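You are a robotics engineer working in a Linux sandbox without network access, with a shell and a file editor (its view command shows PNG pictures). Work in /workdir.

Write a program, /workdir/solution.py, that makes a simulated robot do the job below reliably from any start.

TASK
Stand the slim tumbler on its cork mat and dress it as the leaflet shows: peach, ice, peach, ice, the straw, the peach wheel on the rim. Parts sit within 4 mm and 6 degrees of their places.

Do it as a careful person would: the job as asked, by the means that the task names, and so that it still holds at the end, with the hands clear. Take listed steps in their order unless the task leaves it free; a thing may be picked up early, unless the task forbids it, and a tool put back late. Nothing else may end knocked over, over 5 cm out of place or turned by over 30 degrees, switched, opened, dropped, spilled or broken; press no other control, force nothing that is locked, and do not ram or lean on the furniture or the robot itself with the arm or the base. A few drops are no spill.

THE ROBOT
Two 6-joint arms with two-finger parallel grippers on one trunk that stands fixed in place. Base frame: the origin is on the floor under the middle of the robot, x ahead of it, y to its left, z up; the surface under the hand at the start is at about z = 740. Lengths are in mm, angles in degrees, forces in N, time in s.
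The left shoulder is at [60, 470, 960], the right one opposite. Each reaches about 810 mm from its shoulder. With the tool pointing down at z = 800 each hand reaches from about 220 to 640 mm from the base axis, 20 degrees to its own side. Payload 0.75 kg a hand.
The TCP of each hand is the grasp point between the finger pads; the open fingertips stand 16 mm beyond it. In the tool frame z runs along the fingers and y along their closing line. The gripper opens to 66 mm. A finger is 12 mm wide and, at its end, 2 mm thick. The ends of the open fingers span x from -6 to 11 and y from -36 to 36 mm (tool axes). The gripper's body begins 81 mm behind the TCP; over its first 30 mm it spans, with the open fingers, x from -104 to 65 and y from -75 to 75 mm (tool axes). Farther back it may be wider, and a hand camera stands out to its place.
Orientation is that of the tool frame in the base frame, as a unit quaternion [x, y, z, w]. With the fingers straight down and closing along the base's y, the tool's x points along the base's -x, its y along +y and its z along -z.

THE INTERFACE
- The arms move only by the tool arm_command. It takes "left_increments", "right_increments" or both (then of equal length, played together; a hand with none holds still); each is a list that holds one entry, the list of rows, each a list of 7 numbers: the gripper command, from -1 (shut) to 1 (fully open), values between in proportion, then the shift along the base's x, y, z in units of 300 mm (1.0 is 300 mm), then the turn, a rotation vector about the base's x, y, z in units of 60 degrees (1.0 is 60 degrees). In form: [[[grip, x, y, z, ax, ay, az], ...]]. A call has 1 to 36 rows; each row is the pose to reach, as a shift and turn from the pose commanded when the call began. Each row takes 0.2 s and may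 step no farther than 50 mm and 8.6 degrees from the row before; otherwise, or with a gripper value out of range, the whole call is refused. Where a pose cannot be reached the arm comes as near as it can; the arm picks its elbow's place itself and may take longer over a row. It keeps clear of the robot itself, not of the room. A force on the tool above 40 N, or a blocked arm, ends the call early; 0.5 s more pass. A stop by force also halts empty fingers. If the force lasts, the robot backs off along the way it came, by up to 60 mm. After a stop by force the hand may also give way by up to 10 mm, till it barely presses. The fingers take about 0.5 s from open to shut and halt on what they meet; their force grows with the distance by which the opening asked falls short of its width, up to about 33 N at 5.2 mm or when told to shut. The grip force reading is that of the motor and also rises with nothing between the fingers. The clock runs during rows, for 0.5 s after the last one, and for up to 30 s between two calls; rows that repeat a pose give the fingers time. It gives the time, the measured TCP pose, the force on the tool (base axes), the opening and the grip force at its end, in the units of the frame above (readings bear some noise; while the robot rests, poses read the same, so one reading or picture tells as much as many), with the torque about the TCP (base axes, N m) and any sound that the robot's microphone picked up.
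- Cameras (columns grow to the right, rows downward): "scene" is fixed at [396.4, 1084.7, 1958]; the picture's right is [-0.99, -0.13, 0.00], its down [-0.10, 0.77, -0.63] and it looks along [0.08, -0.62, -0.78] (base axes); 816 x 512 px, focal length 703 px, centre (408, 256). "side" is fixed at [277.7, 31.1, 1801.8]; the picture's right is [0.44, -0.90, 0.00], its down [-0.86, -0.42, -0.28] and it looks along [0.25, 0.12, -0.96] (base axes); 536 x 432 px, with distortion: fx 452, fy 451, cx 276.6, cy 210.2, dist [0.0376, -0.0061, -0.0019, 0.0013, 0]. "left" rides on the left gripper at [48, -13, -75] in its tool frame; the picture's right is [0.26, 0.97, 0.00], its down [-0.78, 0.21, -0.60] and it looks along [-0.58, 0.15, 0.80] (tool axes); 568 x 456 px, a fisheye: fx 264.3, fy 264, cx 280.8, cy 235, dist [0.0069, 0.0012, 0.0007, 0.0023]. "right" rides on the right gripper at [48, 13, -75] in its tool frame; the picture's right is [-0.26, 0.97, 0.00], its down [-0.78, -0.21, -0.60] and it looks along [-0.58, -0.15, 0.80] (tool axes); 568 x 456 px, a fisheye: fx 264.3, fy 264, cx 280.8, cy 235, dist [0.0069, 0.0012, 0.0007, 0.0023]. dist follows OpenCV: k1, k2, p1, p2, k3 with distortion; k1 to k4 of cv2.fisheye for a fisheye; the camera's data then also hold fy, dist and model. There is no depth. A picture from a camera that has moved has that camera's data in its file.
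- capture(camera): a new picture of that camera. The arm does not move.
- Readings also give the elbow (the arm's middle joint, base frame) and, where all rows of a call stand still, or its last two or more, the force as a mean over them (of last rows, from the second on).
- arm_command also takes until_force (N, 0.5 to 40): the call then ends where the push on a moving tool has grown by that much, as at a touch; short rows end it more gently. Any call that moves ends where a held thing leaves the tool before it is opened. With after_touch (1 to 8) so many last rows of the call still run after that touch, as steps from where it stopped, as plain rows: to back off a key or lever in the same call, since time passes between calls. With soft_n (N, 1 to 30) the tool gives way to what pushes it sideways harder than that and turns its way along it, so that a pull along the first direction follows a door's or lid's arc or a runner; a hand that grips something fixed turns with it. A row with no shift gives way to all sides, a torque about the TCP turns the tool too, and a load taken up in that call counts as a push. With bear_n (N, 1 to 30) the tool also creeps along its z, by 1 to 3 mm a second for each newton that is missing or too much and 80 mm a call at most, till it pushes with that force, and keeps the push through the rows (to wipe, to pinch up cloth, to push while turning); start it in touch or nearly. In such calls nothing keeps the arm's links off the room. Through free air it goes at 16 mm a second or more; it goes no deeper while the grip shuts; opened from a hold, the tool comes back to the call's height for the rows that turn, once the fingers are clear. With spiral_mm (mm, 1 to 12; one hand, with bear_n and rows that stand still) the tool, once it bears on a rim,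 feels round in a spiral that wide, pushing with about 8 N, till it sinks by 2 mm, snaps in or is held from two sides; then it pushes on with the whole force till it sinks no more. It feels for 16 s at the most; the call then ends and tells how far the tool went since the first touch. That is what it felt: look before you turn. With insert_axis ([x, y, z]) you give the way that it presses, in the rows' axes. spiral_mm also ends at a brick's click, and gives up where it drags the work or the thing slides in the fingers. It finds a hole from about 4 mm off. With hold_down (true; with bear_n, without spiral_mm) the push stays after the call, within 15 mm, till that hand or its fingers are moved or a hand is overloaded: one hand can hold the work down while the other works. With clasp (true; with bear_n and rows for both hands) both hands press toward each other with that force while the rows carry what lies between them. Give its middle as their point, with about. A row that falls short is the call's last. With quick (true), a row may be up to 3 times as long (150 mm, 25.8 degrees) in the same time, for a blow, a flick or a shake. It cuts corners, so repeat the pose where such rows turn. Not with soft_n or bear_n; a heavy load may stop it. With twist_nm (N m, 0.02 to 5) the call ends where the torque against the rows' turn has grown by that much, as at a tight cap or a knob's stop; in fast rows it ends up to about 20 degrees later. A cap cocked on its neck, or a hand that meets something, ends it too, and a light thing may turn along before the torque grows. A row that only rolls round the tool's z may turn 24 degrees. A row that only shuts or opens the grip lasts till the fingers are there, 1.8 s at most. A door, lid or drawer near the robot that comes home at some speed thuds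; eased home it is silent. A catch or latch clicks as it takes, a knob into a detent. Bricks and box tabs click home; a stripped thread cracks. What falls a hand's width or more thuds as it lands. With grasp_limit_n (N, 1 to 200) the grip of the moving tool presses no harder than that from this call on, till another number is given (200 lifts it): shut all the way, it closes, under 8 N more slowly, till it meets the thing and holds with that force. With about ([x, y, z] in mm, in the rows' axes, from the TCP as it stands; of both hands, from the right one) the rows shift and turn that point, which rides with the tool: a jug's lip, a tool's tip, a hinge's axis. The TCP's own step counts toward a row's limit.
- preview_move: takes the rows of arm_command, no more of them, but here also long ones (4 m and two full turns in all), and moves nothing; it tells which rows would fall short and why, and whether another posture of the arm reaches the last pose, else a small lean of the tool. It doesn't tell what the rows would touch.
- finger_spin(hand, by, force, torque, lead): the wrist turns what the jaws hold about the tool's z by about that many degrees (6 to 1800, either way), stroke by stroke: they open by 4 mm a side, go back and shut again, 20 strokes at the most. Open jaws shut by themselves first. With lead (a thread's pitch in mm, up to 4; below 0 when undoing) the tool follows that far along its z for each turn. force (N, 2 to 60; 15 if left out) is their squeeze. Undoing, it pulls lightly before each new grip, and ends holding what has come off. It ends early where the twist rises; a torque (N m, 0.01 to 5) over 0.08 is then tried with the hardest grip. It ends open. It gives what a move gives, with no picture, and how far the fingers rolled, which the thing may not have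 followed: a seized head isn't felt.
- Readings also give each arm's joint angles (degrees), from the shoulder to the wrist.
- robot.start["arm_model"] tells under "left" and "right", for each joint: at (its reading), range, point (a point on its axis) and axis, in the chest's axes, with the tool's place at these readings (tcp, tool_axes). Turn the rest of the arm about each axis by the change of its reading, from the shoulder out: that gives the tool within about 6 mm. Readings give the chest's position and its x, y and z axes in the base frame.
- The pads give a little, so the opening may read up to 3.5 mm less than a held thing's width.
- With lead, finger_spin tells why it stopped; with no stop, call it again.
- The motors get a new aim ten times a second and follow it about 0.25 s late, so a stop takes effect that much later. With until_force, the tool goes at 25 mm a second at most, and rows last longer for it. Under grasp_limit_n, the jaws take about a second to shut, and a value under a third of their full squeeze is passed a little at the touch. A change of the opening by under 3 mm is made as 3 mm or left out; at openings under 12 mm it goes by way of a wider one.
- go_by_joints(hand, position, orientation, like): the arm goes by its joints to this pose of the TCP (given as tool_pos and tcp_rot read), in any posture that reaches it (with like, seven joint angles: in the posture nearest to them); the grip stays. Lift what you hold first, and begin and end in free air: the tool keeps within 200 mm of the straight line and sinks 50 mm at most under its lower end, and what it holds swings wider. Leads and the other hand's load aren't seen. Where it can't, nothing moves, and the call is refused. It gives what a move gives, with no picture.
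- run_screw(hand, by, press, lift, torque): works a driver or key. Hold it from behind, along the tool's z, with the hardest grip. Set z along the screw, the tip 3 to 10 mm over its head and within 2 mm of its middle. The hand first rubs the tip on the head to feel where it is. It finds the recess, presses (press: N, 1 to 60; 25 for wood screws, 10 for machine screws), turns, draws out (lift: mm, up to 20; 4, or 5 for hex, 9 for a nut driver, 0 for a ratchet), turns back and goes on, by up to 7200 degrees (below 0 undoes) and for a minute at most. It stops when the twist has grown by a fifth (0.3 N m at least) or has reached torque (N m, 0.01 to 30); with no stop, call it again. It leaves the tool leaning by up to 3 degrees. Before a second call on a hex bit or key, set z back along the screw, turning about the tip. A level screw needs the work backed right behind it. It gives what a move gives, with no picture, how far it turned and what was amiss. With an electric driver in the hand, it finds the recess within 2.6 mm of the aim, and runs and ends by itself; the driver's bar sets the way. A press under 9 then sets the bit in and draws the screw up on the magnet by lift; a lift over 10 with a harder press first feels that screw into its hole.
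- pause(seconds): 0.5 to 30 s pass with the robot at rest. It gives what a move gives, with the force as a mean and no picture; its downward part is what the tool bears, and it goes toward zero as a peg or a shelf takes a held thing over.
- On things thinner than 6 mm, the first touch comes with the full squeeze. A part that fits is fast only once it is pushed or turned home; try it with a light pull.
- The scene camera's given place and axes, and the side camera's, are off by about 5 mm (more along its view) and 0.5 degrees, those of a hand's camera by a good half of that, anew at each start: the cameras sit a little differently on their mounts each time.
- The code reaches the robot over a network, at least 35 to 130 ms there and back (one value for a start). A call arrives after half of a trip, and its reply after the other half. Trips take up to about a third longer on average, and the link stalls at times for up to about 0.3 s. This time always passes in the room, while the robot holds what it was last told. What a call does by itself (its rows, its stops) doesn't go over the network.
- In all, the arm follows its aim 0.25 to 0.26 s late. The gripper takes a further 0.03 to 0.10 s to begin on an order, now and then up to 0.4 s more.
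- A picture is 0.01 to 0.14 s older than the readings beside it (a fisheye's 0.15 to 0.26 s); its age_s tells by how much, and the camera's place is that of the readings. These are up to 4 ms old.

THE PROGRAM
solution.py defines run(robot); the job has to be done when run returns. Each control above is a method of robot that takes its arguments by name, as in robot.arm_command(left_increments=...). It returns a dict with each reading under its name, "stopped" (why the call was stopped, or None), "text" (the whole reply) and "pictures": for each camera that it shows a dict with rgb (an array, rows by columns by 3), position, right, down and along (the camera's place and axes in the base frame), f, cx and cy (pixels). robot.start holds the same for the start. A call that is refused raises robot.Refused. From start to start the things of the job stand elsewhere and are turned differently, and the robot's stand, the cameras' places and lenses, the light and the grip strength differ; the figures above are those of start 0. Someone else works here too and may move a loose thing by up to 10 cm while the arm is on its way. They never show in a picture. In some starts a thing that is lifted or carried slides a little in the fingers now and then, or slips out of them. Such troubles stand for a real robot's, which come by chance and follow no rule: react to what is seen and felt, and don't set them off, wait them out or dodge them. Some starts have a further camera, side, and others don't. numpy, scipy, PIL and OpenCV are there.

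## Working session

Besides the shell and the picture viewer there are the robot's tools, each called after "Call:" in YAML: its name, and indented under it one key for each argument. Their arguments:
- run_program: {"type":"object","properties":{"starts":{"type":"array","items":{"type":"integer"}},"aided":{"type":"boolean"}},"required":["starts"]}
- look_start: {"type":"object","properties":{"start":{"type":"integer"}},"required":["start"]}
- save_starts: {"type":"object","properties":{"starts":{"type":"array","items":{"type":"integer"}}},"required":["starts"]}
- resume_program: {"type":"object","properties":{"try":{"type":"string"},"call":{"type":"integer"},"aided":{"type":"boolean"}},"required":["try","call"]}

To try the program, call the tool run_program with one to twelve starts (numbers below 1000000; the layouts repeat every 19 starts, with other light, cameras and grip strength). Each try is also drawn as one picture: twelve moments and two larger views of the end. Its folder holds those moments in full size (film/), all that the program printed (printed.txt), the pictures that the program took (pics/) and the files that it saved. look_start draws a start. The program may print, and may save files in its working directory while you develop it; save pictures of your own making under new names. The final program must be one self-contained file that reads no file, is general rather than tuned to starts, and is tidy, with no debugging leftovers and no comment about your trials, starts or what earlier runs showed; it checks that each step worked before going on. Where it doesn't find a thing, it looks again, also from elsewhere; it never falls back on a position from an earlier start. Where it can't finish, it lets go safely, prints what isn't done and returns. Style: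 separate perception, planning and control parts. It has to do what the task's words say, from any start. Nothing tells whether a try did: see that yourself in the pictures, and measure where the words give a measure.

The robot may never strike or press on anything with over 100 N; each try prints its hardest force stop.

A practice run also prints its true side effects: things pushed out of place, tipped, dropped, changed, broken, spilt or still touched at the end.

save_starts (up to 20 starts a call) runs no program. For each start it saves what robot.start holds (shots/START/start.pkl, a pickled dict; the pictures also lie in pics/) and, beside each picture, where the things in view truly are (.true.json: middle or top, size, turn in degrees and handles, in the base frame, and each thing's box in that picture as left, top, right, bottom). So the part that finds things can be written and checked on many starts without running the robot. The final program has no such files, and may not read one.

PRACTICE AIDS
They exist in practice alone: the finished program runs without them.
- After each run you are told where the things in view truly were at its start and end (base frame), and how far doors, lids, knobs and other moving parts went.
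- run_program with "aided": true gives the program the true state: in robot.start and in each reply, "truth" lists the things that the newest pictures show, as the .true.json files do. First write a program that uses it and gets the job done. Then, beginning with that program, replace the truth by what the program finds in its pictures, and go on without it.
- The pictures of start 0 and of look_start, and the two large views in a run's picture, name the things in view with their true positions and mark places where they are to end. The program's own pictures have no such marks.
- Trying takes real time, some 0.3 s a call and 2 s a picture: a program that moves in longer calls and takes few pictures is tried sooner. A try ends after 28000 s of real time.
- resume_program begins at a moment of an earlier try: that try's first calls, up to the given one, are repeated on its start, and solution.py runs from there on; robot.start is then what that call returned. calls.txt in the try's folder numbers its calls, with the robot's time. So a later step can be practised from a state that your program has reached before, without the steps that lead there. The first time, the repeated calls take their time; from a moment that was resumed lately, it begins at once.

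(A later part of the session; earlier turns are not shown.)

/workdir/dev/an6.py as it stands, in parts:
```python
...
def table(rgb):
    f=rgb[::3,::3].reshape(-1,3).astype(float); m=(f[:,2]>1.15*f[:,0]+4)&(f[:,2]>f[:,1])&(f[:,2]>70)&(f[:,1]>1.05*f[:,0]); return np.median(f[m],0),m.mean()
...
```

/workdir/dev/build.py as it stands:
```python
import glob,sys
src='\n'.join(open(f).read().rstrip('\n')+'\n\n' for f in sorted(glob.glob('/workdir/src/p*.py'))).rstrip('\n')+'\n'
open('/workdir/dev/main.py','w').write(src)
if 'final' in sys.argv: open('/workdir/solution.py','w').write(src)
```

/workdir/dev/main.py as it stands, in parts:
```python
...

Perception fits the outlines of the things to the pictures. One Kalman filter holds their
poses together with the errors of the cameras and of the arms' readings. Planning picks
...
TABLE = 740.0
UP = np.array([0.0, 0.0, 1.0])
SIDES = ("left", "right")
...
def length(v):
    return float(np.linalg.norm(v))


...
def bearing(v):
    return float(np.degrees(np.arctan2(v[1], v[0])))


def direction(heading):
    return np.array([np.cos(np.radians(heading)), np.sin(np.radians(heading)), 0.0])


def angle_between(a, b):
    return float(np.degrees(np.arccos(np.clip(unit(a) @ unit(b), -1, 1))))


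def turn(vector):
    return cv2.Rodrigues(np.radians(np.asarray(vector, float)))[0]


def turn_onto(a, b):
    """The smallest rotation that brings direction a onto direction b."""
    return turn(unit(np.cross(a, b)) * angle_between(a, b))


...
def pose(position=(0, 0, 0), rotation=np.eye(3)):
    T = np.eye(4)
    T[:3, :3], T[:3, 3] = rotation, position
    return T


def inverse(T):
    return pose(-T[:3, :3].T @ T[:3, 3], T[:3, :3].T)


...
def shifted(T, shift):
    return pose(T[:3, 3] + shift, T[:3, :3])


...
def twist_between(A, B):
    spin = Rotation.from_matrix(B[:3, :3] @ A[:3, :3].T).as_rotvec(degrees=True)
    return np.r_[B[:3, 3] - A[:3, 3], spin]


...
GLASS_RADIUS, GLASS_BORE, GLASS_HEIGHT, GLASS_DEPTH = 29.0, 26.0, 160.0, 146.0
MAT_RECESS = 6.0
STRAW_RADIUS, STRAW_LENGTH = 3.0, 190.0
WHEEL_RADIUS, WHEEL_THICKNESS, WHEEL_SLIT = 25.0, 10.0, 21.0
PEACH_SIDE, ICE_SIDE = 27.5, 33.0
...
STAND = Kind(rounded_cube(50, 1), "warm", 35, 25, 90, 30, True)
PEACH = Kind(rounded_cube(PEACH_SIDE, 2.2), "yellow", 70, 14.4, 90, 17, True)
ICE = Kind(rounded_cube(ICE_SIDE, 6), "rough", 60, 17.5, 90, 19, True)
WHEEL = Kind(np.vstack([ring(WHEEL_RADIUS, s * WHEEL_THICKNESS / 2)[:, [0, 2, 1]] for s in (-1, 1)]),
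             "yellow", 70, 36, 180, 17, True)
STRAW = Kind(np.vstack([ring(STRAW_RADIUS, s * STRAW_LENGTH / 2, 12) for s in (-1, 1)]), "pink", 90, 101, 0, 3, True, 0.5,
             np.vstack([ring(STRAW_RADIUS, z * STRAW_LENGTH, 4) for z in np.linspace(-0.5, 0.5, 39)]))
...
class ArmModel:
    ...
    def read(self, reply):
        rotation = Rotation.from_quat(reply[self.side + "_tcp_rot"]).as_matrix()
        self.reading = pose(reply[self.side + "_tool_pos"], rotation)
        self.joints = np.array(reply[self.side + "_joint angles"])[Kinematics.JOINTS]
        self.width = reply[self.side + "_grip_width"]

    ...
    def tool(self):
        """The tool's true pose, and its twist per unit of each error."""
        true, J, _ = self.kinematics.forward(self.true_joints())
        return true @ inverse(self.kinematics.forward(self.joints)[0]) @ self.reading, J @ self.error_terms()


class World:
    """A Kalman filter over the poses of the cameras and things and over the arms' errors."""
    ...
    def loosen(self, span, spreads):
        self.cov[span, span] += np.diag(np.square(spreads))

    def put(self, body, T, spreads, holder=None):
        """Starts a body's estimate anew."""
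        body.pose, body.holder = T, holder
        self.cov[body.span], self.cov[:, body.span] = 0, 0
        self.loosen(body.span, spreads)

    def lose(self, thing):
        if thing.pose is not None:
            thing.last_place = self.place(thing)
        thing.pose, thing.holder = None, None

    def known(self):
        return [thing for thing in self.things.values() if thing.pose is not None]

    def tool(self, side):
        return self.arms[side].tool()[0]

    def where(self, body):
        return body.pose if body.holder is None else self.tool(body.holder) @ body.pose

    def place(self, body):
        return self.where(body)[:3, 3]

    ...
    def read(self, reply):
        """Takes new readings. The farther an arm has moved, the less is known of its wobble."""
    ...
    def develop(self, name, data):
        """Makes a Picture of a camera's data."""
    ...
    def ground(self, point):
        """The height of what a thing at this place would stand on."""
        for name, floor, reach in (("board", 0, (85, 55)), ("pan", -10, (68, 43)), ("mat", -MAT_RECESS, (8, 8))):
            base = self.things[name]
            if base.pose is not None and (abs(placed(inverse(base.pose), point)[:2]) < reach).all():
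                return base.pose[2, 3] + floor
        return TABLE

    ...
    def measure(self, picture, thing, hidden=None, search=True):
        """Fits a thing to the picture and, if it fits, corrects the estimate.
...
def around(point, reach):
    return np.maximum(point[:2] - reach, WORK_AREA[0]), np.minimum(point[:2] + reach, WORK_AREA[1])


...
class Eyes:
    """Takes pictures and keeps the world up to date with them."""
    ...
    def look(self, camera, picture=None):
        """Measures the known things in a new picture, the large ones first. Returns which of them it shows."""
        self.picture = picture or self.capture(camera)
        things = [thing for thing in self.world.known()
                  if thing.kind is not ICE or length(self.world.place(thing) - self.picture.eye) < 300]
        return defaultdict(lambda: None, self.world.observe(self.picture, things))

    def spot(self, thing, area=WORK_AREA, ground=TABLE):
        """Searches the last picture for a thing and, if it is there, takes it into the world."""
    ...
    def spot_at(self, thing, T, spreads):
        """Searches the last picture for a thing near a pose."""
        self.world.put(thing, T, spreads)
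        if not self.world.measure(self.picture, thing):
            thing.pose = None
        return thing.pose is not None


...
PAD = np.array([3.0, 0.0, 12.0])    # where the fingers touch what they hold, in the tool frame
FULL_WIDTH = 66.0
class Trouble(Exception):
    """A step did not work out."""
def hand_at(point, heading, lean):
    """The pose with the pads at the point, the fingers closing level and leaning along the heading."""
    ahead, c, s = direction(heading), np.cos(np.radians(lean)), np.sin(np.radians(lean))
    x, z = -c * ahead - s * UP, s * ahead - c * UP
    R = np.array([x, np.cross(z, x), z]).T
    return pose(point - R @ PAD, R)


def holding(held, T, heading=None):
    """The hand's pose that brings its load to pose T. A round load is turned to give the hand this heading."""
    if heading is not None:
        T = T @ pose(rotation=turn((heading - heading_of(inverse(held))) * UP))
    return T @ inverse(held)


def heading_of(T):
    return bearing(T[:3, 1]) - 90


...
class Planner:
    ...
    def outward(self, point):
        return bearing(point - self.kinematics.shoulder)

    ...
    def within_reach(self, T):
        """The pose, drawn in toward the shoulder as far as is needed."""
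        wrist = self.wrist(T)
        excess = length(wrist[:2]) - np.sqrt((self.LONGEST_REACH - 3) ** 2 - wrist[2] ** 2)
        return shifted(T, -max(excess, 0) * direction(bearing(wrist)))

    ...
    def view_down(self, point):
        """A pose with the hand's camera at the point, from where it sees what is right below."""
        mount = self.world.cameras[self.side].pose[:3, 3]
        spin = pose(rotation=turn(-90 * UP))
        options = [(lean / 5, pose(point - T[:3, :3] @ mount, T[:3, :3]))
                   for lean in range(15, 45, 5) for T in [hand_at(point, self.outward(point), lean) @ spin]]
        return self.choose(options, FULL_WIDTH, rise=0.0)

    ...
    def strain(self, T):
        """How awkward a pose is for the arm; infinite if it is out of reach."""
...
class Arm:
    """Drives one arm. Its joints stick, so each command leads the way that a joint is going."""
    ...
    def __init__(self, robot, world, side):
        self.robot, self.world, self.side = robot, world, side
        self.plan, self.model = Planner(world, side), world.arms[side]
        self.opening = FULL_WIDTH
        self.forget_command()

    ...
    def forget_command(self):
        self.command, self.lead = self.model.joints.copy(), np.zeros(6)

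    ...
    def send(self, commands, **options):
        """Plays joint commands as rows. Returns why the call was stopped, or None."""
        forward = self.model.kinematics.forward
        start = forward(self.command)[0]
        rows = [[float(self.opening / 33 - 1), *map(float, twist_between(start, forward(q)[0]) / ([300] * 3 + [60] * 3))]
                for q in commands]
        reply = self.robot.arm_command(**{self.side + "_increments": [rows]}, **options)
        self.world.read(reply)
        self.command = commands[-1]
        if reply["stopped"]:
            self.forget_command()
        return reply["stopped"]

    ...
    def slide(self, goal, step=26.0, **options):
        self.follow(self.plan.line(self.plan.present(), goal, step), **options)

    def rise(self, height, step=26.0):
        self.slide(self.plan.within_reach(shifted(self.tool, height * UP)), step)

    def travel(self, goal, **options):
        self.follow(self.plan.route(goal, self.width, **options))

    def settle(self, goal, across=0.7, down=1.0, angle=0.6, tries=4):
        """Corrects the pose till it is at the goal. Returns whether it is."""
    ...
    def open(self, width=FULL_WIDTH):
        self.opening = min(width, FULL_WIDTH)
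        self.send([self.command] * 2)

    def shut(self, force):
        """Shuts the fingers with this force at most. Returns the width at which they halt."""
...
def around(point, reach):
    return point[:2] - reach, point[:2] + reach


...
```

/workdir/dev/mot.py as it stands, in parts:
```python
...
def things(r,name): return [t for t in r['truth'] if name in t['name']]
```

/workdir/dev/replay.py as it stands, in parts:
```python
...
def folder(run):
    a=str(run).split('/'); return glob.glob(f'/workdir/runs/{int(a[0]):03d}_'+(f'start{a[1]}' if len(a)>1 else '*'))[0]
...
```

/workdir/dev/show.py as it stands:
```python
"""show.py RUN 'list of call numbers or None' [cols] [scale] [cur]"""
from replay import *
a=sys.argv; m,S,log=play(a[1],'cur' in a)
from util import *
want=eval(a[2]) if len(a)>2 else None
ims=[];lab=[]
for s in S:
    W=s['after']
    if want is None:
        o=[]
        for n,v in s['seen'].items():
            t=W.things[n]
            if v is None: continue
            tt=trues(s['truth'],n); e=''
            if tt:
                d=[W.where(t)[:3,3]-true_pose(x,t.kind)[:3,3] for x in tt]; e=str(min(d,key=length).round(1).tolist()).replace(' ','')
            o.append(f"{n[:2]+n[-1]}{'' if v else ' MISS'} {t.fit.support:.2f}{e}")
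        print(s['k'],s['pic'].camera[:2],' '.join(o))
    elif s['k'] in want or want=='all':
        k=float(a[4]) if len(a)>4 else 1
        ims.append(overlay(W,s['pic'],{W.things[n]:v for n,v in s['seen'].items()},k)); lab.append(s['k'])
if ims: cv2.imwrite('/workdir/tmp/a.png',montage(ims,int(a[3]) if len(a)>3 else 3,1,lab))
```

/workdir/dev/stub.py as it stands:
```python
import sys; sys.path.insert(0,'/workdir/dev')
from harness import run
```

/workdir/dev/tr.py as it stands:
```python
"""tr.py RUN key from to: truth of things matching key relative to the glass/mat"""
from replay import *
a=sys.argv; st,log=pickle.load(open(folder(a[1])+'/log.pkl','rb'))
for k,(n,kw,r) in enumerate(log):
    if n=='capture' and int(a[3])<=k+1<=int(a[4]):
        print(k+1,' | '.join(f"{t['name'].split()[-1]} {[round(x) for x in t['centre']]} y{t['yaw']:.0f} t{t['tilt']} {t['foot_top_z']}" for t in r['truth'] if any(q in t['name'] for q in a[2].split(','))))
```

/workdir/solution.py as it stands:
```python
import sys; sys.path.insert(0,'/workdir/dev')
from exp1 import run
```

```bash
cd /workdir && cat > src/p6_job.py <<'E'
# ======================================================================================
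# The job: finding, taking and carrying
# ======================================================================================

@dataclass
class Grip:
    """How a thing is taken."""
    force: float
    opening: float      # of the fingers on their way in
    width: float        # of the thing between them
    depth: float        # how far the thing stands out over the pads


class Worker:
    """The skills that the steps share."""
    HOMES = {PEACH: "board", WHEEL: "board", ICE: "pan", STRAW: "stand"}
    CLOSE_VIEWS = [(140, 25, 0), (110, 30, 30), (110, 30, -30)]     # height, lean, swing
    LOOKOUTS = {"left": [(540, 310), (450, 90), (560, 520), (620, 130), (400, 300), (400, 520)],
                "right": [(520, -110), (420, -200), (420, 0)]}
    PARKING = {"left": (400, 480), "right": (400, -340)}

    def __init__(self, robot):
        self.robot = robot
        self.world = World(robot.start)
        self.eyes = Eyes(robot, self.world)
        self.arms = {side: Arm(robot, self.world, side) for side in SIDES}
        self.left, self.right = self.arms["left"], self.arms["right"]
        self.things, self.where, self.place = self.world.things, self.world.where, self.world.place
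        self.done = set()

    def park(self, arm):
        point = np.array([*self.PARKING[arm.side], 1010.0])
        goal = hand_at(point, arm.plan.outward(point), 15)
        if length(twist_between(arm.tool, goal)) > 30:
            arm.travel(goal)

    def survey(self):
        """Takes stock with the fixed cameras and from over the middle of the table."""
        large = [self.things[name] for name in ("glass", "mat", "board", "pan", "stand")]
        for camera, data in self.robot.start["pictures"].items():
            if camera not in SIDES:
                self.eyes.look(camera, self.world.develop(camera, data))
                for thing in large:
                    if thing.pose is None:
                        self.eyes.spot(thing)
        self.park(self.right)
        self.view(self.left, np.array([*self.LOOKOUTS["left"][0], TABLE]), 290)

    def view(self, arm, point, height, lean=15.0, swing=0.0):
        """Looks at a place with a hand's camera, and drops from the world what is plainly not there."""
        arm.travel(arm.plan.view(point * [1, 1, 0] + TABLE * UP, height, lean, swing))
        for thing, seen in self.eyes.look(arm.side).items():
            if seen is False and thing.holder is None and thing.fit.visible > 0.8:
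                print("gone", thing.name, thing.fit.support)
                self.world.lose(thing)

    def find(self, thing):
        """Searches from one viewpoint after another till the thing's place is known."""
        if thing.pose is None and not any(self.search(thing)):
            raise Trouble(f"the {thing.name} is not to be found")

    def search(self, thing):
        arm = self.right if thing.kind in (STAND, STRAW) else self.left
        small, last = thing.kind in self.HOMES, thing.last_place
        if small:
            home = self.things[self.HOMES[thing.kind]]
            for height, lean, swing in self.CLOSE_VIEWS:
                self.find(home)
                self.view(arm, self.place(home), height + 110 * (thing.kind is STRAW), lean, swing)
                if home.pose is not None:
                    self.spot_contents(home)
                yield thing.pose is not None
        elif last is not None:
            yield self.eyes.spot(thing, around(last, 130))
        if last is not None:
            self.view(arm, last, 200 if small else 290)
            yield self.eyes.spot(thing, around(last, 160))
        for point in self.LOOKOUTS[arm.side]:
            for camera in self.world.cameras.keys() - set(SIDES) if not small else ():
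                self.eyes.look(camera)
                yield self.eyes.spot(thing)
            self.view(arm, np.array([*point, TABLE]), 200 if small else 290)
            yield self.eyes.spot(thing)

    def spot_contents(self, home):
        for name in ("wheel", "peach 1", "peach 2", "ice 1", "ice 2", "straw"):
            thing, point = self.things[name], self.place(home)
            if self.HOMES[thing.kind] == home.name and thing.pose is None and thing not in self.done:
                if thing.kind is STRAW:
                    self.eyes.spot_at(thing, pose(point + (STRAW.height - STAND.height) * UP), [3, 3, 1, 2, 2, 0])
                else:
                    self.eyes.spot(thing, around(point, 1.4 * home.kind.radius), self.world.ground(point))

    def confirm(self, arm, thing):
        """Looks with the hand's camera, and fails if the thing is not where it was."""
        seen = self.eyes.look(arm.side)[thing]
        if seen is False:
            self.world.lose(thing)
            raise Trouble(f"the {thing.name} is no longer in its place")
        return seen

    def take(self, arm, thing, choose, grip):
        """Comes in along the thing's z to the hand's pose that choose gives, and shuts the fingers."""
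        def backed(distance):
            T = self.where(thing)
            return shifted(T @ grasp, distance * T[:3, 2])

        grasp = inverse(self.where(thing)) @ choose()
        arm.opening = FULL_WIDTH
        arm.travel(arm.plan.within_reach(backed(grip.depth + 70)))
        self.confirm(arm, thing)
        arm.opening = grip.opening
        grasp = inverse(self.where(thing)) @ choose()
        for distance in (grip.depth + 35, grip.depth + 12, 0):
            arm.slide(backed(distance), 14.0)
            if distance < grip.depth + 20:
                arm.settle(backed(distance))
            self.confirm(arm, thing)
        arm.settle(backed(0), across=1.0, down=1.5, angle=1.0)
        held = inverse(arm.tool) @ self.where(thing)
        width = arm.shut(grip.force)
        print("took", thing.name, "off", (held @ grasp)[:3, 3], "width", width)
        if not -5 < width - grip.width < 6:
            arm.open(grip.opening)
            self.world.lose(thing)
            raise Trouble(f"the fingers did not close on the {thing.name}")
        self.world.put(thing, centred(held, thing.kind), [0.8, 0.5, 0.8, 0.7, 1.0, 1.0], arm.side)
        arm.held_width = width

    def check_load(self, arm):
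        """Measures how the load lies in the fingers now. Returns which things the picture shows."""
        thing = self.world.load(arm.side)
        if arm.width < arm.held_width - 4:
            raise Trouble(f"the {thing.name} has slipped out of the fingers")
        self.world.loosen(thing.span, [0.4, 0.1, 0.6, 0.2, 0.7, 0.2])
        seen = self.eyes.look(arm.side)
        if seen[thing] is False:
            self.world.loosen(thing.span, [5, 0.5, 8, 2, 8, 2])
            print("slid?", thing.name, self.world.measure(self.eyes.picture, thing))
        return seen

    def bring(self, arm, goal, target, step=10.0):
        """Checks the load and the thing that it goes to, then moves straight to the pose that goal gives."""
        if self.check_load(arm)[target] is False:
            self.world.lose(target)
            raise Trouble(f"the {target.name} is no longer in its place")
        arm.slide(goal(), step)
        arm.settle(goal())

    def let_go(self, arm, spreads, wider=FULL_WIDTH):
        thing = self.world.load(arm.side)
        T = self.where(thing)
        arm.open(arm.width + wider)
        self.world.put(thing, T, spreads)


# ======================================================================================
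# The job: its steps
# ======================================================================================

class Job(Worker):
    TRIES = 5

    def __init__(self, robot):
        super().__init__(robot)
        self.glass, self.mat, self.straw, self.wheel = (self.things[n] for n in ("glass", "mat", "straw", "wheel"))
        self.column = 0.0
        self.pieces = []

    def stand_glass(self):
        arm, glass, mat = self.left, self.glass, self.mat

        def seat():
            return self.place(mat) + (GLASS_HEIGHT - MAT_RECESS) * UP

        def choose():
            point, heading = self.place(glass) - 28 * UP, arm.plan.outward(seat())
            options = [(abs(lean - 20) / 3 + abs(swing) / 10 + arm.plan.strain(hand_at(seat(), heading, lean)),
                        hand_at(point, arm.plan.outward(point) + swing, lean))
                       for lean in range(10, 50, 5) for swing in (-30, -15, 0, 15, 30)]
            return arm.plan.choose(options, FULL_WIDTH, [glass])

        def over_seat(height):
            return holding(glass.pose, pose(seat() + height * UP), arm.plan.outward(seat()))

        self.find(mat)
        if glass.holder is None:
            self.find(glass)
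            self.take(arm, glass, choose, Grip(25, FULL_WIDTH, 2 * GLASS_RADIUS, 28))
            arm.rise(26, 10.0)
        self.check_load(arm)
        arm.travel(over_seat(22), level=True, step=14.0, gap=10.0)
        for height in (14, 9, 9):
            self.bring(arm, lambda: over_seat(height), mat, 8.0)
        for height in (3, -2):
            arm.slide(over_seat(height), 3.0)
        self.let_go(arm, [2, 2, 2, 1, 1, 0])
        self.eyes.look("left")
        arm.rise(60, 14.0)
        self.confirm(arm, glass)
        offset = self.place(glass) - seat()
        print("glass offset", offset, "tilt", angle_between(self.where(glass)[:3, 2], UP))
        if length(offset) > 3.2:
            raise Trouble("the glass is not in the middle of its mat")

    def add_piece(self, piece):
        arm, glass = self.left, self.glass
        grip = Grip(5, 44, PEACH_SIDE, 10) if piece.kind is PEACH else Grip(10, 52, ICE_SIDE, 13)

        def choose():
            T, over = self.where(piece), self.place(glass) + 50 * UP
            options = [(abs(lean - 18) / 3 + arm.plan.strain(hand_at(over, self.column, lean)),
                        hand_at(T[:3, 3] + 4 * UP, bearing(T[:3, 0]) + quarter, lean))
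                       for lean in range(0, 48, 6) for quarter in (0, 90, 180, 270)]
            return arm.plan.choose(options, grip.opening, [piece])

        def over_glass(height):
            return holding(piece.pose, pose(self.place(glass) + height * UP), self.column)

        self.find(glass)
        if piece.holder is None:
            self.find(piece)
            self.take(arm, piece, choose, grip)
            arm.rise(45)
        self.check_load(arm)
        arm.travel(over_glass(52))
        for height in (26, 3, 3):
            self.bring(arm, lambda: over_glass(height), glass)
        print("drop", self.place(piece) - self.place(glass), "lean", angle_between(arm.tool[:3, 2], -UP))
        arm.open(arm.width + 4)
        self.world.lose(piece)
        self.done.add(piece)
        arm.rise(30)
        arm.opening = FULL_WIDTH
        arm.travel(arm.plan.view_down(self.place(glass) + 120 * UP))
        self.confirm(arm, glass)
        level = sum(side for side, _ in self.pieces) + (grip.width + 1) / 2 - GLASS_DEPTH
        seen = self.eyes.spot_at(piece, pose(self.place(glass) + level * UP, turn(self.column * UP)), [4, 4, 2, 2, 2, 15])
        print("in glass", seen, piece.fit.visible, piece.fit.support, seen and (self.place(piece) - self.place(glass), bearing(piece.pose[:3, 0])))
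        self.pieces.append((grip.width + 1, seen and shifted(piece.pose, -self.place(glass))))
        self.world.lose(piece)

    def fetch_straw(self):
        arm, straw = self.right, self.straw

        def choose():
            T = self.where(straw)
            heading = arm.plan.outward(T[:3, 3]) - bearing(T[:3, 0])
            options = [(abs(swing - 30) / 10 + abs(lean - 70) / 5, T @ hand_at(0 * UP, heading + swing, lean))
                       for swing in range(-45, 61, 15) for lean in (60, 70)]
            return arm.plan.choose(options, 40, [straw], rise=110)

        self.park(self.left)
        self.find(straw)
        self.take(arm, straw, choose, Grip(4, 40, 2 * STRAW_RADIUS, STRAW_LENGTH / 2))
        arm.slide(shifted(arm.tool, 65 * self.where(straw)[:3, 2]), 10.0)

    def hand_over(self):
        giver, taker, straw = self.right, self.left, self.straw
        meeting = pose((420, 0, 930), turn(25 * direction(190)))
        giver.travel(holding(straw.pose, meeting, 90))
        self.check_load(giver)

        def choose():
            T = self.where(straw)
            facing = heading_of(inverse(T) @ giver.tool) + 180
            return T @ hand_at((STRAW_LENGTH / 2 - 12) * UP, facing, 29)

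        self.take(taker, straw, choose, Grip(4, 40, 2 * STRAW_RADIUS, 12))
        giver.open(30)
        giver.slide(giver.tool @ pose((0, 0, -50)), 14.0)
        self.check_load(taker)
        giver.opening = FULL_WIDTH
        self.park(giver)

    def add_straw(self):
        arm, straw, glass = self.left, self.straw, self.glass
        self.find(glass)
        if straw.holder is None:
            self.fetch_straw()
        if straw.holder == "right":
            self.hand_over()
        side = self.column + 90

        def sunk(depth):
            centre = self.place(glass) + 21.8 * direction(side) + (STRAW_LENGTH / 2 - depth) * UP
            return holding(straw.pose, pose(centre), self.column)

        self.check_load(arm)
        arm.travel(sunk(-25))
        for depth in (-8, -8, 15, 40, 75, 110, GLASS_DEPTH - 3):
            self.bring(arm, lambda: sunk(depth), glass, 7.0)
            print("straw", depth, straw.pose[:3, 3], straw.pose[:3, 2], straw.fit.visible, straw.fit.support)
        self.let_go(arm, [2, 2, 3, 2, 2, 0], 10)
        arm.rise(40, 10.0)
        arm.open()
        print("straw", self.eyes.look("left")[straw], self.place(straw) - self.place(glass))
        self.done.add(straw)

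    def add_wheel(self):
        arm, wheel, glass = self.left, self.wheel, self.glass
        side = self.column - 90

        def seat(height, flip):
            point = self.place(glass) + 27.6 * direction(side) + (WHEEL_RADIUS - WHEEL_SLIT + height) * UP
            return pose(point, turn((side + flip) * UP))

        def choose():
            T, options = self.where(wheel), []
            for flip, lean in itertools.product((0, 180), range(0, 50, 5)):
                grasp = hand_at(12 * UP, flip, lean)
                options.append((abs(lean - 22) / 3 + arm.plan.strain(seat(30, -flip) @ grasp), T @ grasp))
            return arm.plan.choose(options, 34, [wheel], rise=40)

        self.find(glass)
        if wheel.holder is None:
            self.find(wheel)
            self.take(arm, wheel, choose, Grip(5, 34, WHEEL_THICKNESS, 13))
            arm.rise(40, 8.0)
        self.check_load(arm)
        flip = min((0, 180), key=lambda flip: arm.plan.strain(holding(wheel.pose, seat(30, flip))))
        arm.travel(holding(wheel.pose, seat(50, flip)))
        for height in (27, 27, 12, 0):
            self.bring(arm, lambda: holding(wheel.pose, seat(height, flip)), glass, 5.0)
            print("wheel", height, wheel.pose[:3, 3], wheel.fit.visible, wheel.fit.support)
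        self.let_go(arm, [2, 2, 2, 2, 2, 2], 14)
        arm.rise(50, 10.0)
        arm.open()
        print("wheel", self.eyes.look("left")[wheel], twist_between(seat(0, flip), wheel.pose))

    def recover(self):
        for arm in self.arms.values():
            load = self.world.load(arm.side)
            if load is not None and arm.width < arm.held_width - 4:
                self.world.lose(load)
                arm.open()

    def complete(self, step):
        for _ in range(self.TRIES):
            try:
                step()
                return True
            except Trouble as trouble:
                print(f"Trying again, as {trouble}.")
                self.recover()
        return False

    def run(self):
        steps = [("the survey", self.survey), ("the glass on its mat", self.stand_glass)]
        steps += [(name, lambda name=name: self.add_piece(self.things[name])) for name in ("peach 1", "ice 1", "peach 2", "ice 2")]
        steps += [("the straw", self.add_straw), ("the wheel", self.add_wheel)]
        for index, (title, step) in enumerate(steps):
            if not self.complete(step):
                print("Not done:", ", ".join(title for title, _ in steps[index:]))
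                return
        self.park(self.left)
        self.eyes.look("scene")


def run(robot):
    Job(robot).run()
E
python - <<'E'
p='/workdir/src/p4_planning.py'; s=open(p).read()
s=s.replace('''def heading_of(T):''','''def centred(held, kind):
    """A thing's pose in the tool frame once the pads have closed on it."""
    if kind is STRAW:
        spin = turn_onto(held[:3, 2], held[:3, 2] * [1, 0, 1])
        held = pose(PAD) @ pose(rotation=spin) @ pose(-PAD) @ held
    return shifted(held, [0, -held[1, 3], 0])


def heading_of(T):''')
open(p,'w').write(s)
p='/workdir/src/p5_control.py'; s=open(p).read()
s=s.replace("        self.opening = FULL_WIDTH\n        self.forget_command()","        self.opening, self.held_width = FULL_WIDTH, 0.0\n        self.forget_command()")
s=s.replace('''        reply = self.robot.arm_command(**{self.side + "_increments": [rows]}, **options)
''','''        try:
            reply = self.robot.arm_command(**{self.side + "_increments": [rows]}, **options)
        except self.robot.Refused as refusal:
            raise Trouble(f"a move was refused: {refusal}")
''')
open(p,'w').write(s)
E
python dev/build.py; cp dev/stub.py solution.py; python -m pyflakes dev/main.py 2>/dev/null; python -c "
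import sys; sys.path.insert(0,'dev'); import main"
```

```text
(no output)
```

Call:
run_program:
  starts: [0]
  aided: true

```text
start 0: the program ran to its end; ended at 496 s after 398 calls; force stops 0; side effects: pg wheel broken; picture: runs/012_start0/film.png
truly, at the start (base frame, mm): rimmed cork mat middle [588.0, 239.0, 745.0], turned -75.0 degrees; slim sugared tumbler middle [538.0, 382.0, 820.0], turned -92.0 degrees; peach piece middle [418.0, 125.0, 764.0], turned -91.0 degrees; ice block middle [678.0, 501.0, 760.0], turned -112.0 degrees; peach piece middle [456.0, 69.0, 764.0], turned -111.0 degrees; ice block middle [647.0, 450.0, 760.0], turned -126.0 degrees; peach wheel middle [418.0, 17.0, 786.0], turned -103.0 degrees; striped straw middle [611.0, -86.0, 841.0], turned -90.0 degrees; garnish board middle [430.0, 65.0, 761.0], turned -103.0 degrees
truly, at the end (base frame, mm): rimmed cork mat middle [588.0, 239.0, 745.0], turned -75.0 degrees; slim sugared tumbler middle [587.0, 239.0, 825.0], turned -105.0 degrees; peach piece middle [588.0, 247.0, 833.0], turned -96.0 degrees; ice block middle [587.0, 232.0, 864.0], turned -92.0 degrees; peach piece middle [588.0, 243.0, 773.0], turned 44.0 degrees; ice block middle [583.0, 233.0, 803.0], turned -57.0 degrees; peach wheel middle [422.0, 16.0, 786.0], turned -85.0 degrees; striped straw middle [552.0, 237.0, 925.0], turned -10.0 degrees; garnish board middle [429.0, 66.0, 761.0], turned -101.0 degrees; wooden straw stand middle [610.0, -84.0, 765.0], turned -90.0 degrees; peach cube middle [349.0, -549.0, 753.0], turned -105.0 degrees; cocktail cherry middle [396.0, -561.0, 753.0], turned -78.0 degrees; square fruit dish middle [366.0, -579.0, 746.0], turned -105.0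 degrees; peach cube middle [383.0, -609.0, 753.0], turned -87.0 degrees
[21] took glass off [ 1.9 -0.1 -0. ] width 57.0
[46] glass offset [-0.4 -1.  -0.4] tilt 0.7054943099867275
[63] took peach 1 off [-0.1 -0.7 -0. ] width 26.1
[83] drop [ 0.2 -0.6  3.8] lean 18.879602746817383
[87] in glass True 1.0 1.0 (array([   2.2,    4. , -132.3]), 42.6692491433067)
[109] took ice 1 off [-0.2 -0.7 -1. ] width 30.9
[113] slid? ice 1 True
[120] slid? ice 1 True
[124] drop [-0.3  0.3  3.6] lean 19.414083131308914
[128] in glass False 1.0 0.43137254901960786 False
[147] took peach 2 off [-0.  -0.3 -0.9] width 26.7
[168] drop [ 0.9 -2.1  4.6] lean 18.45448152860802
[172] in glass True 1.0 0.9215686274509803 (array([  1.3,   9. , -70.4]), -5.461169296209795)
[193] took ice 2 off [ 1.8 -2.3  0.4] width 31.5
[208] drop [0.4 0.1 2.6] lean 21.70526770163819
[212] in glass False 1.0 0.38028169014084506 False
[232] took straw off [1.7 1.4 0.2] width 4.8
[255] took straw off [ 0.8 -0.1  0.7] width 4.5
[267] straw -8 [43.1  0.5 85.6] [-0.5  0.  -0.9] 0.85 0.9915966386554622
[273] straw -8 [43.   0.5 85.6] [-0.5  0.  -0.9] 0.85 0.9411764705882353
[279] straw 15 [42.8  0.6 85.6] [-0.5  0.  -0.9] 0.85 0.9747899159663865
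[284] straw 40 [42.8  0.6 85.7] [-0.5  0.  -0.9] 0.6285714285714286 0.9772727272727273
[290] straw 75 [42.3  0.5 86.1] [-0.5  0.  -0.9] 0.5214285714285715 0.9041095890410958
[296] straw 110 [42.3  0.6 86.1] [-0.5  0.  -0.9] 0.375886524822695 0.9056603773584906
[302] straw 143.0 [42.1  0.6 86.3] [-0.5  0.  -0.9] 0.22695035460992907 0.9375
[306] straw False [  1.7  20.9 -47.7]
[328] took wheel off [-0.5  0.8 -0.7] width 4.2
[329] Trying again, as the fingers did not close on the wheel.
[350] took wheel off [ 0.3 -0.3  0.8] width 4.2
[351] Trying again, as the fingers did not close on the wheel.
[359] Trying again, as the wheel is no longer in its place.
[376] took wheel off [ 0.7 -0.5 -0.1] width 4.2
[377] Trying again, as the fingers did not close on the wheel.
[397] took wheel off [-0.7  0.1 -0.1] width 4.2
[398] Trying again, as the fingers did not close on the wheel.
[398] Not done: the wheel
calls 398 pics 94 cpu 21
```

View /workdir/runs/012_start0/film.png

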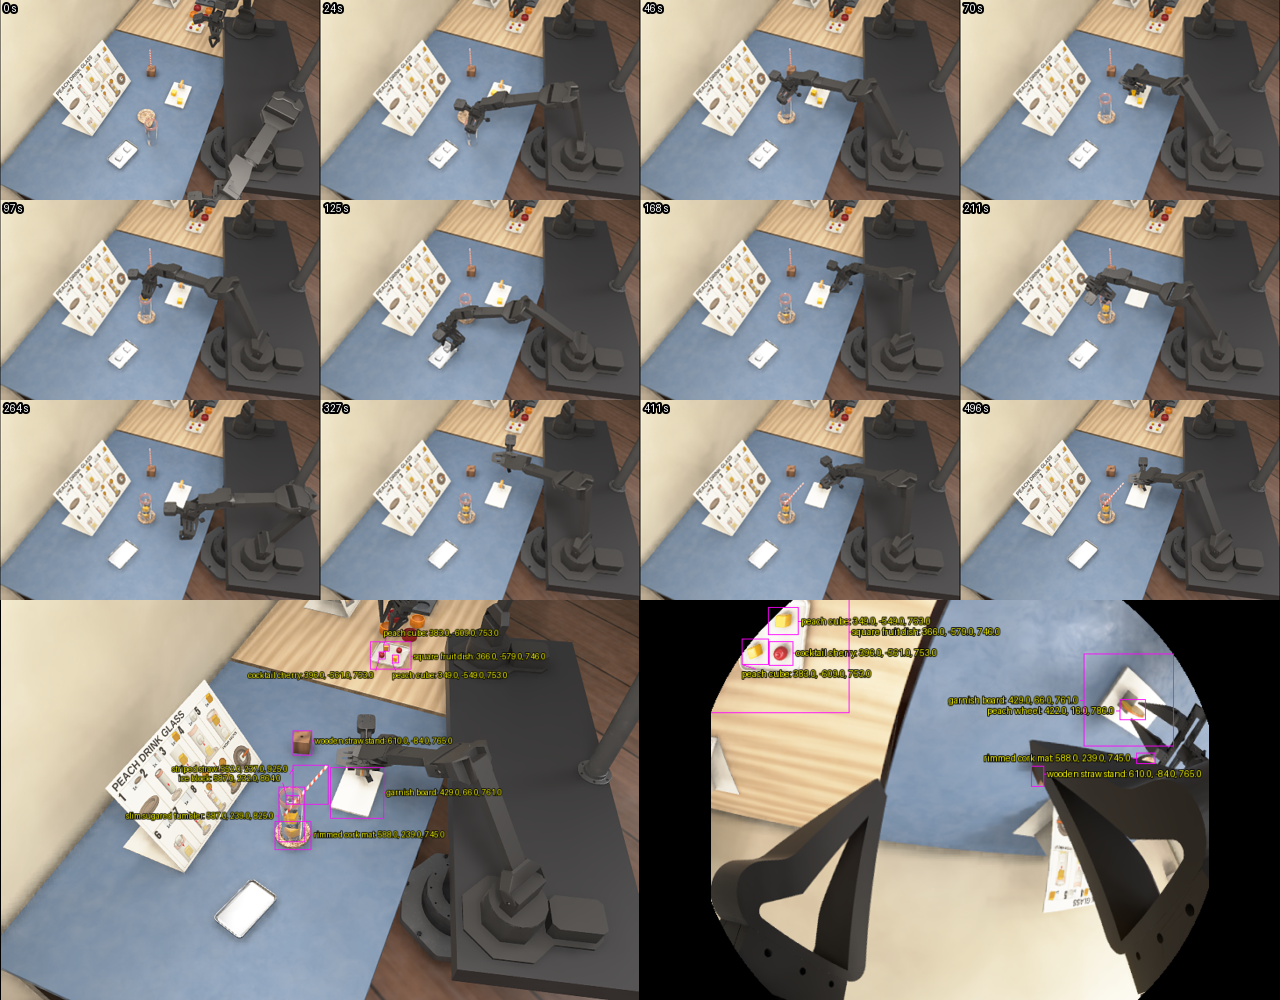

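```bash
cd /workdir/dev && python tr.py 12 straw,piece,ice 80 130 | cut -c1-260 | tail -12;  python tr.py 12 straw,wheel 225 398 | cut -c1-200
```

```text
87 piece [418, 125, 764] y-91 t0 [750.0, 779.0] | block [678, 501, 760] y-112 t7 [740.0, 780.0] | piece [588, 243, 773] y43 t0 [759.0, 788.0] | block [647, 450, 760] y-126 t7 [740.0, 780.0] | straw [611, -86, 841] y-90 t2 [746.0, 936.0] | pan [665, 475, 746] y
89 piece [418, 125, 764] y-91 t0 [750.0, 779.0] | block [678, 501, 760] y-112 t7 [740.0, 780.0] | piece [588, 243, 773] y43 t0 [759.0, 788.0] | block [647, 450, 760] y-126 t7 [740.0, 780.0] | straw [611, -86, 841] y-90 t2 [746.0, 936.0] | pan [665, 475, 746] y
91 piece [418, 125, 764] y-91 t0 [750.0, 779.0] | block [678, 501, 760] y-112 t7 [740.0, 780.0] | piece [588, 243, 773] y43 t0 [759.0, 788.0] | block [647, 450, 760] y-126 t7 [740.0, 780.0] | straw [611, -86, 841] y-90 t2 [746.0, 936.0] | pan [665, 475, 746] y
93 piece [418, 125, 764] y-91 t0 [750.0, 779.0] | block [678, 501, 760] y-112 t7 [740.0, 780.0] | piece [588, 243, 773] y43 t0 [759.0, 788.0] | block [647, 450, 760] y-126 t7 [740.0, 780.0] | straw [611, -86, 841] y-90 t2 [746.0, 936.0] | pan [665, 475, 746] y
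99 piece [418, 125, 764] y-91 t0 [750.0, 779.0] | block [678, 501, 760] y-112 t7 [740.0, 780.0] | piece [588, 243, 773] y43 t0 [759.0, 788.0] | block [647, 450, 760] y-126 t7 [740.0, 780.0] | straw [611, -86, 841] y-90 t2 [746.0, 936.0] | pan [665, 475, 746] y
105 piece [418, 125, 764] y-91 t0 [750.0, 779.0] | block [678, 501, 760] y-112 t7 [740.0, 780.0] | piece [588, 243, 773] y43 t0 [759.0, 788.0] | block [647, 450, 760] y-126 t7 [740.0, 780.0] | straw [611, -86, 841] y-90 t2 [746.0, 936.0] | pan [665, 475, 746] 
111 piece [418, 125, 764] y-91 t0 [750.0, 779.0] | block [678, 501, 760] y-112 t7 [740.0, 780.0] | piece [588, 243, 773] y43 t0 [759.0, 788.0] | block [646, 450, 806] y-126 t3 [788.0, 823.0] | straw [611, -86, 841] y-90 t2 [746.0, 936.0] | pan [665, 475, 746] 
113 piece [418, 125, 764] y-91 t0 [750.0, 779.0] | block [678, 501, 760] y-112 t7 [740.0, 780.0] | piece [588, 243, 773] y43 t0 [759.0, 788.0] | block [589, 239, 963] y175 t1 [946.0, 980.0] | straw [611, -86, 841] y-90 t2 [746.0, 936.0] | pan [665, 475, 746] y
116 piece [418, 125, 764] y-91 t0 [750.0, 779.0] | block [678, 501, 760] y-112 t7 [740.0, 780.0] | piece [588, 243, 773] y43 t0 [759.0, 788.0] | block [585, 239, 933] y175 t5 [915.0, 952.0] | straw [611, -86, 841] y-90 t2 [746.0, 936.0] | pan [665, 475, 746] y
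120 piece [418, 125, 764] y-91 t0 [750.0, 779.0] | block [678, 501, 760] y-112 t7 [740.0, 780.0] | piece [588, 243, 773] y43 t0 [759.0, 788.0] | block [586, 238, 911] y175 t4 [892.0, 929.0] | straw [611, -86, 841] y-90 t2 [746.0, 936.0] | pan [665, 475, 746] y
128 piece [418, 125, 764] y-91 t0 [750.0, 779.0] | block [678, 501, 760] y-112 t7 [740.0, 780.0] | piece [588, 243, 773] y43 t0 [759.0, 788.0] | block [583, 234, 803] y-40 t99 [783.0, 823.0] | straw [611, -86, 841] y-90 t2 [746.0, 936.0] | pan [665, 475, 746] 
130 piece [418, 125, 764] y-91 t0 [750.0, 779.0] | block [678, 501, 760] y-112 t7 [740.0, 780.0] | piece [588, 243, 773] y43 t0 [759.0, 788.0] | block [583, 234, 803] y-40 t99 [783.0, 823.0] | straw [611, -86, 841] y-90 t2 [746.0, 936.0] | stand [609, -84, 765
226 wheel [418, 17, 786] y-103 t0 [761.0, 811.0] | straw [611, -86, 841] y-90 t2 [746.0, 936.0] | stand [609, -84, 765] y-90 t0 [740.0, 790.0]
235 wheel [418, 17, 786] y-103 t0 [761.0, 811.0] | straw [410, 13, 936] y-55 t25 [849.0, 1024.0] | stand [610, -84, 765] y-90 t0 [740.0, 790.0]
237 wheel [418, 17, 786] y-103 t0 [761.0, 811.0] | straw [409, 12, 937] y-55 t25 [849.0, 1025.0] | stand [610, -84, 765] y-90 t0 [740.0, 790.0]
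239 wheel [418, 17, 786] y-103 t0 [761.0, 811.0] | straw [409, 12, 937] y-55 t25 [850.0, 1025.0] | stand [610, -84, 765] y-90 t0 [740.0, 790.0]
245 wheel [418, 17, 786] y-103 t0 [761.0, 811.0] | straw [409, 12, 938] y-55 t25 [850.0, 1026.0] | stand [610, -84, 765] y-90 t0 [740.0, 790.0]
251 wheel [418, 17, 786] y-103 t0 [761.0, 811.0] | straw [409, 12, 939] y-55 t25 [851.0, 1027.0] | stand [610, -84, 765] y-90 t0 [740.0, 790.0]
258 wheel [418, 17, 786] y-103 t0 [761.0, 811.0] | straw [409, 11, 938] y-55 t25 [850.0, 1026.0] | stand [610, -84, 765] y-90 t0 [740.0, 790.0]
260 wheel [418, 17, 786] y-103 t0 [761.0, 811.0] | straw [409, 11, 937] y-55 t25 [849.0, 1025.0] | stand [610, -84, 765] y-90 t0 [740.0, 790.0]
262 wheel [418, 17, 786] y-103 t0 [761.0, 811.0] | straw [584, 262, 1029] y33 t2 [934.0, 1124.0] | stand [610, -84, 765] y-90 t0 [740.0, 790.0]
268 wheel [418, 17, 786] y-103 t0 [761.0, 811.0] | straw [584, 260, 1015] y32 t1 [920.0, 1110.0] | stand [610, -84, 765] y-90 t0 [740.0, 790.0]
274 wheel [418, 17, 786] y-103 t0 [761.0, 811.0] | straw [582, 260, 1011] y32 t1 [916.0, 1106.0] | stand [610, -84, 765] y-90 t0 [740.0, 790.0]
280 wheel [418, 17, 786] y-103 t0 [761.0, 811.0] | straw [584, 259, 992] y32 t1 [896.0, 1087.0] | stand [610, -84, 765] y-90 t0 [740.0, 790.0]
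285 wheel [418, 17, 786] y-103 t0 [761.0, 811.0] | straw [582, 259, 963] y33 t1 [868.0, 1058.0] | stand [610, -84, 765] y-90 t0 [740.0, 790.0]
291 wheel [418, 17, 786] y-103 t0 [761.0, 811.0] | straw [583, 259, 937] y35 t2 [841.0, 1032.0] | stand [610, -84, 765] y-90 t0 [740.0, 790.0]
297 wheel [418, 17, 786] y-103 t0 [761.0, 811.0] | straw [583, 260, 938] y35 t2 [843.0, 1033.0] | stand [610, -84, 765] y-90 t0 [740.0, 790.0]
306 wheel [418, 17, 786] y-103 t0 [761.0, 811.0] | straw [552, 237, 925] y-10 t36 [845.0, 1004.0] | stand [610, -84, 765] y-90 t0 [740.0, 790.0]
308 wheel [418, 17, 786] y-103 t0 [761.0, 811.0] | straw [552, 237, 925] y-10 t36 [845.0, 1004.0] | stand [610, -84, 765] y-90 t0 [740.0, 790.0]
310 wheel [418, 17, 786] y-103 t0 [761.0, 811.0] | straw [552, 237, 925] y-10 t36 [845.0, 1004.0] | stand [610, -84, 765] y-90 t0 [740.0, 790.0]
316 wheel [418, 17, 786] y-103 t0 [761.0, 811.0] | straw [552, 237, 925] y-10 t36 [845.0, 1004.0] | stand [610, -84, 765] y-90 t0 [740.0, 790.0]
322 wheel [418, 17, 786] y-103 t0 [761.0, 811.0] | straw [552, 237, 925] y-10 t36 [845.0, 1004.0] | stand [610, -84, 765] y-90 t0 [740.0, 790.0]
331 wheel [421, 16, 786] y-103 t0 [761.0, 811.0] | straw [552, 237, 925] y-10 t36 [845.0, 1004.0] | stand [610, -84, 765] y-90 t0 [740.0, 790.0]
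333 wheel [421, 16, 786] y-103 t0 [761.0, 811.0] | straw [552, 237, 925] y-10 t36 [845.0, 1004.0] | stand [610, -84, 765] y-90 t0 [740.0, 790.0]
335 wheel [421, 16, 786] y-103 t0 [761.0, 811.0] | straw [552, 237, 925] y-10 t36 [845.0, 1004.0] | stand [610, -84, 765] y-90 t0 [740.0, 790.0]
341 wheel [421, 16, 786] y-103 t0 [761.0, 811.0] | straw [552, 237, 925] y-10 t36 [845.0, 1004.0] | stand [610, -84, 765] y-90 t0 [740.0, 790.0]
347 wheel [421, 16, 786] y-103 t0 [761.0, 811.0] | straw [552, 237, 925] y-10 t36 [845.0, 1004.0] | stand [610, -84, 765] y-90 t0 [740.0, 790.0]
353 wheel [422, 16, 786] y-96 t0 [761.0, 811.0] | straw [552, 237, 925] y-10 t36 [845.0, 1004.0] | stand [610, -84, 765] y-90 t0 [740.0, 790.0]
355 wheel [422, 16, 786] y-96 t0 [761.0, 811.0] | straw [552, 237, 925] y-10 t36 [845.0, 1004.0] | stand [610, -84, 765] y-90 t0 [740.0, 790.0]
357 wheel [422, 16, 786] y-96 t0 [761.0, 811.0] | straw [552, 237, 925] y-10 t36 [845.0, 1004.0] | stand [610, -84, 765] y-90 t0 [740.0, 790.0]
359 wheel [422, 16, 786] y-96 t0 [761.0, 811.0] | straw [552, 237, 925] y-10 t36 [845.0, 1004.0] | stand [610, -84, 765] y-90 t0 [740.0, 790.0]
361 wheel [422, 16, 786] y-96 t0 [761.0, 811.0] | straw [552, 237, 925] y-10 t36 [845.0, 1004.0] | stand [610, -84, 765] y-90 t0 [740.0, 790.0]
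363 wheel [422, 16, 786] y-96 t0 [761.0, 811.0] | straw [552, 237, 925] y-10 t36 [845.0, 1004.0] | stand [610, -84, 765] y-90 t0 [740.0, 790.0]
365 wheel [422, 16, 786] y-96 t0 [761.0, 811.0] | straw [552, 237, 925] y-10 t36 [845.0, 1004.0] | stand [610, -84, 765] y-90 t0 [740.0, 790.0]
371 wheel [422, 16, 786] y-96 t0 [761.0, 811.0] | straw [552, 237, 925] y-10 t36 [845.0, 1004.0] | stand [610, -84, 765] y-90 t0 [740.0, 790.0]
374 wheel [422, 16, 786] y-96 t0 [761.0, 811.0] | straw [552, 237, 925] y-10 t36 [845.0, 1004.0] | stand [610, -84, 765] y-90 t0 [740.0, 790.0]
379 wheel [420, 16, 786] y-91 t0 [761.0, 811.0] | straw [552, 237, 925] y-10 t36 [845.0, 1004.0] | stand [610, -84, 765] y-90 t0 [740.0, 790.0]
381 wheel [420, 16, 786] y-91 t0 [761.0, 811.0] | straw [552, 237, 925] y-10 t36 [845.0, 1004.0] | stand [610, -84, 765] y-90 t0 [740.0, 790.0]
383 wheel [420, 16, 786] y-91 t0 [761.0, 811.0] | straw [552, 237, 925] y-10 t36 [845.0, 1004.0] | stand [610, -84, 765] y-90 t0 [740.0, 790.0]
389 wheel [420, 16, 786] y-91 t0 [761.0, 811.0] | straw [552, 237, 925] y-10 t36 [845.0, 1004.0] | stand [610, -84, 765] y-90 t0 [740.0, 790.0]
395 wheel [420, 16, 786] y-91 t0 [761.0, 811.0] | straw [552, 237, 925] y-10 t36 [845.0, 1004.0] | stand [610, -84, 765] y-90 t0 [740.0, 790.0]
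```

```bash
cd /workdir/dev && cat > lg.py <<'E'
"""lg.py RUN from to [side]"""
from replay import *
a=sys.argv; st,log=pickle.load(open(folder(a[1])+'/log.pkl','rb')); side=a[4] if len(a)>4 else 'left'
for k,(n,kw,r) in enumerate(log):
    if int(a[2])<=k+1<=int(a[3]):
        if isinstance(r,tuple): print(k+1,r); continue
        if n=='capture': print(k+1,'capture',kw['camera']); continue
        rows=kw.get(side+'_increments',[[[np.nan]]])[0]
        print(k+1,f"t{r['t']:.1f} rows {len(rows)} open {(rows[-1][0]+1)*33:.1f} lim {kw.get('grasp_limit_n')}",r[side+'_tool_pos'],'F',r[side+'_force'],'w',r[side+'_grip_width'],'ff',r[side+'_finger_force'],r['stopped'] or '')
E
python lg.py 12 322 330; python lg.py 12 58 64;  python lg.py 12 227 233 right; python lg.py 12 252 256; python show.py 12 "[87,128,172,212,113,120,291,322,260]" 3 1
```

```text
322 capture left
323 t397.9 rows 2 open 34.0 lim None [421.2, 20.6, 806.7] F [13.2, -10.6, -5.5] w 35.1 ff 0.2 
324 t398.9 rows 2 open 34.0 lim None [418.1, 23.0, 803.4] F [-4.9, 4.5, 2.4] w 35.1 ff 0.1 
325 t399.9 rows 2 open 34.0 lim None [417.9, 22.6, 803.1] F [-8.6, 7.9, 2.0] w 35.1 ff 0.0 
326 t400.8 rows 2 open 34.0 lim None [418.3, 22.3, 803.5] F [0.9, -1.3, -6.2] w 35.1 ff 0.1 
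327 t404.3 rows 3 open 0.0 lim 5 [420.1, 21.3, 805.4] F [4.4, -3.8, 0.2] w 4.2 ff 6.8 
328 t405.2 rows 2 open 0.0 lim None [420.2, 21.2, 805.7] F [4.5, -4.7, 0.4] w 4.2 ff 6.7 
329 t406.4 rows 2 open 34.0 lim None [420.3, 21.3, 806.0] F [-1.0, 1.2, -4.4] w 34.2 ff 0.0 
330 t410.8 rows 19 open 34.0 lim None [385.8, 119.0, 892.3] F [7.3, -9.0, -2.6] w 34.2 ff 0.0 
58 t72.1 rows 2 open 44.0 lim None [457.3, 73.0, 774.8] F [-7.9, 7.7, 2.5] w 45.0 ff 0.1 
59 t73.2 rows 2 open 44.0 lim None [458.7, 71.5, 775.6] F [-6.4, 5.2, 2.2] w 45.0 ff 0.0 
60 capture left
61 t74.3 rows 2 open 44.0 lim None [458.7, 71.2, 776.1] F [10.3, -9.0, -7.5] w 45.0 ff 0.0 
62 t77.2 rows 3 open 0.0 lim 5 [458.9, 71.3, 777.7] F [10.9, -8.9, 0.2] w 26.1 ff 5.3 
63 t78.1 rows 2 open 0.0 lim None [458.9, 71.2, 777.9] F [10.9, -8.1, 0.7] w 26.1 ff 5.4 
64 t79.5 rows 4 open 0.0 lim None [457.0, 71.4, 820.1] F [2.7, -2.1, -6.1] w 26.1 ff 5.6 
227 t280.6 rows 2 open 40.0 lim None [617.5, -103.2, 852.2] F [1.8, -0.4, -7.8] w 39.9 ff 0.2 
228 t281.6 rows 2 open 40.0 lim None [616.6, -101.4, 856.0] F [11.8, 5.6, -6.8] w 39.9 ff 0.1 
229 t282.6 rows 2 open 40.0 lim None [614.6, -102.3, 850.7] F [-6.5, -3.3, 4.4] w 39.9 ff 0.1 
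230 t283.5 rows 2 open 40.0 lim None [617.3, -102.6, 854.8] F [9.1, 3.3, -8.5] w 39.9 ff 0.0 
231 t287.4 rows 3 open 0.0 lim 4 [617.8, -101.9, 856.9] F [7.3, 2.3, 0.1] w 4.8 ff 4.9 
232 t288.3 rows 2 open 0.0 lim None [617.8, -101.9, 857.2] F [7.2, 2.6, -0.6] w 4.8 ff 4.5 
233 t290.7 rows 9 open 0.0 lim None [618.8, -101.5, 919.0] F [1.6, 2.0, -7.1] w 4.8 ff 4.3 
252 t313.8 rows 2 open 40.0 lim None [402.4, 46.0, 1019.7] F [8.2, -6.4, -2.5] w 39.3 ff 0.1 
253 t314.8 rows 2 open 40.0 lim None [402.4, 46.9, 1017.4] F [-0.1, 0.4, 3.1] w 39.3 ff 0.1 
254 t318.7 rows 3 open 0.0 lim 4 [401.4, 46.4, 1016.4] F [-2.5, 2.1, 3.3] w 4.5 ff 5.8 
255 t319.6 rows 2 open 0.0 lim None [401.3, 46.3, 1016.4] F [-2.7, 1.5, 3.2] w 4.5 ff 6.1 
256 t320.8 rows 1 open nan lim None [401.4, 46.4, 1015.3] F [-1.9, 1.0, 1.1] w 4.5 ff 5.9 
```

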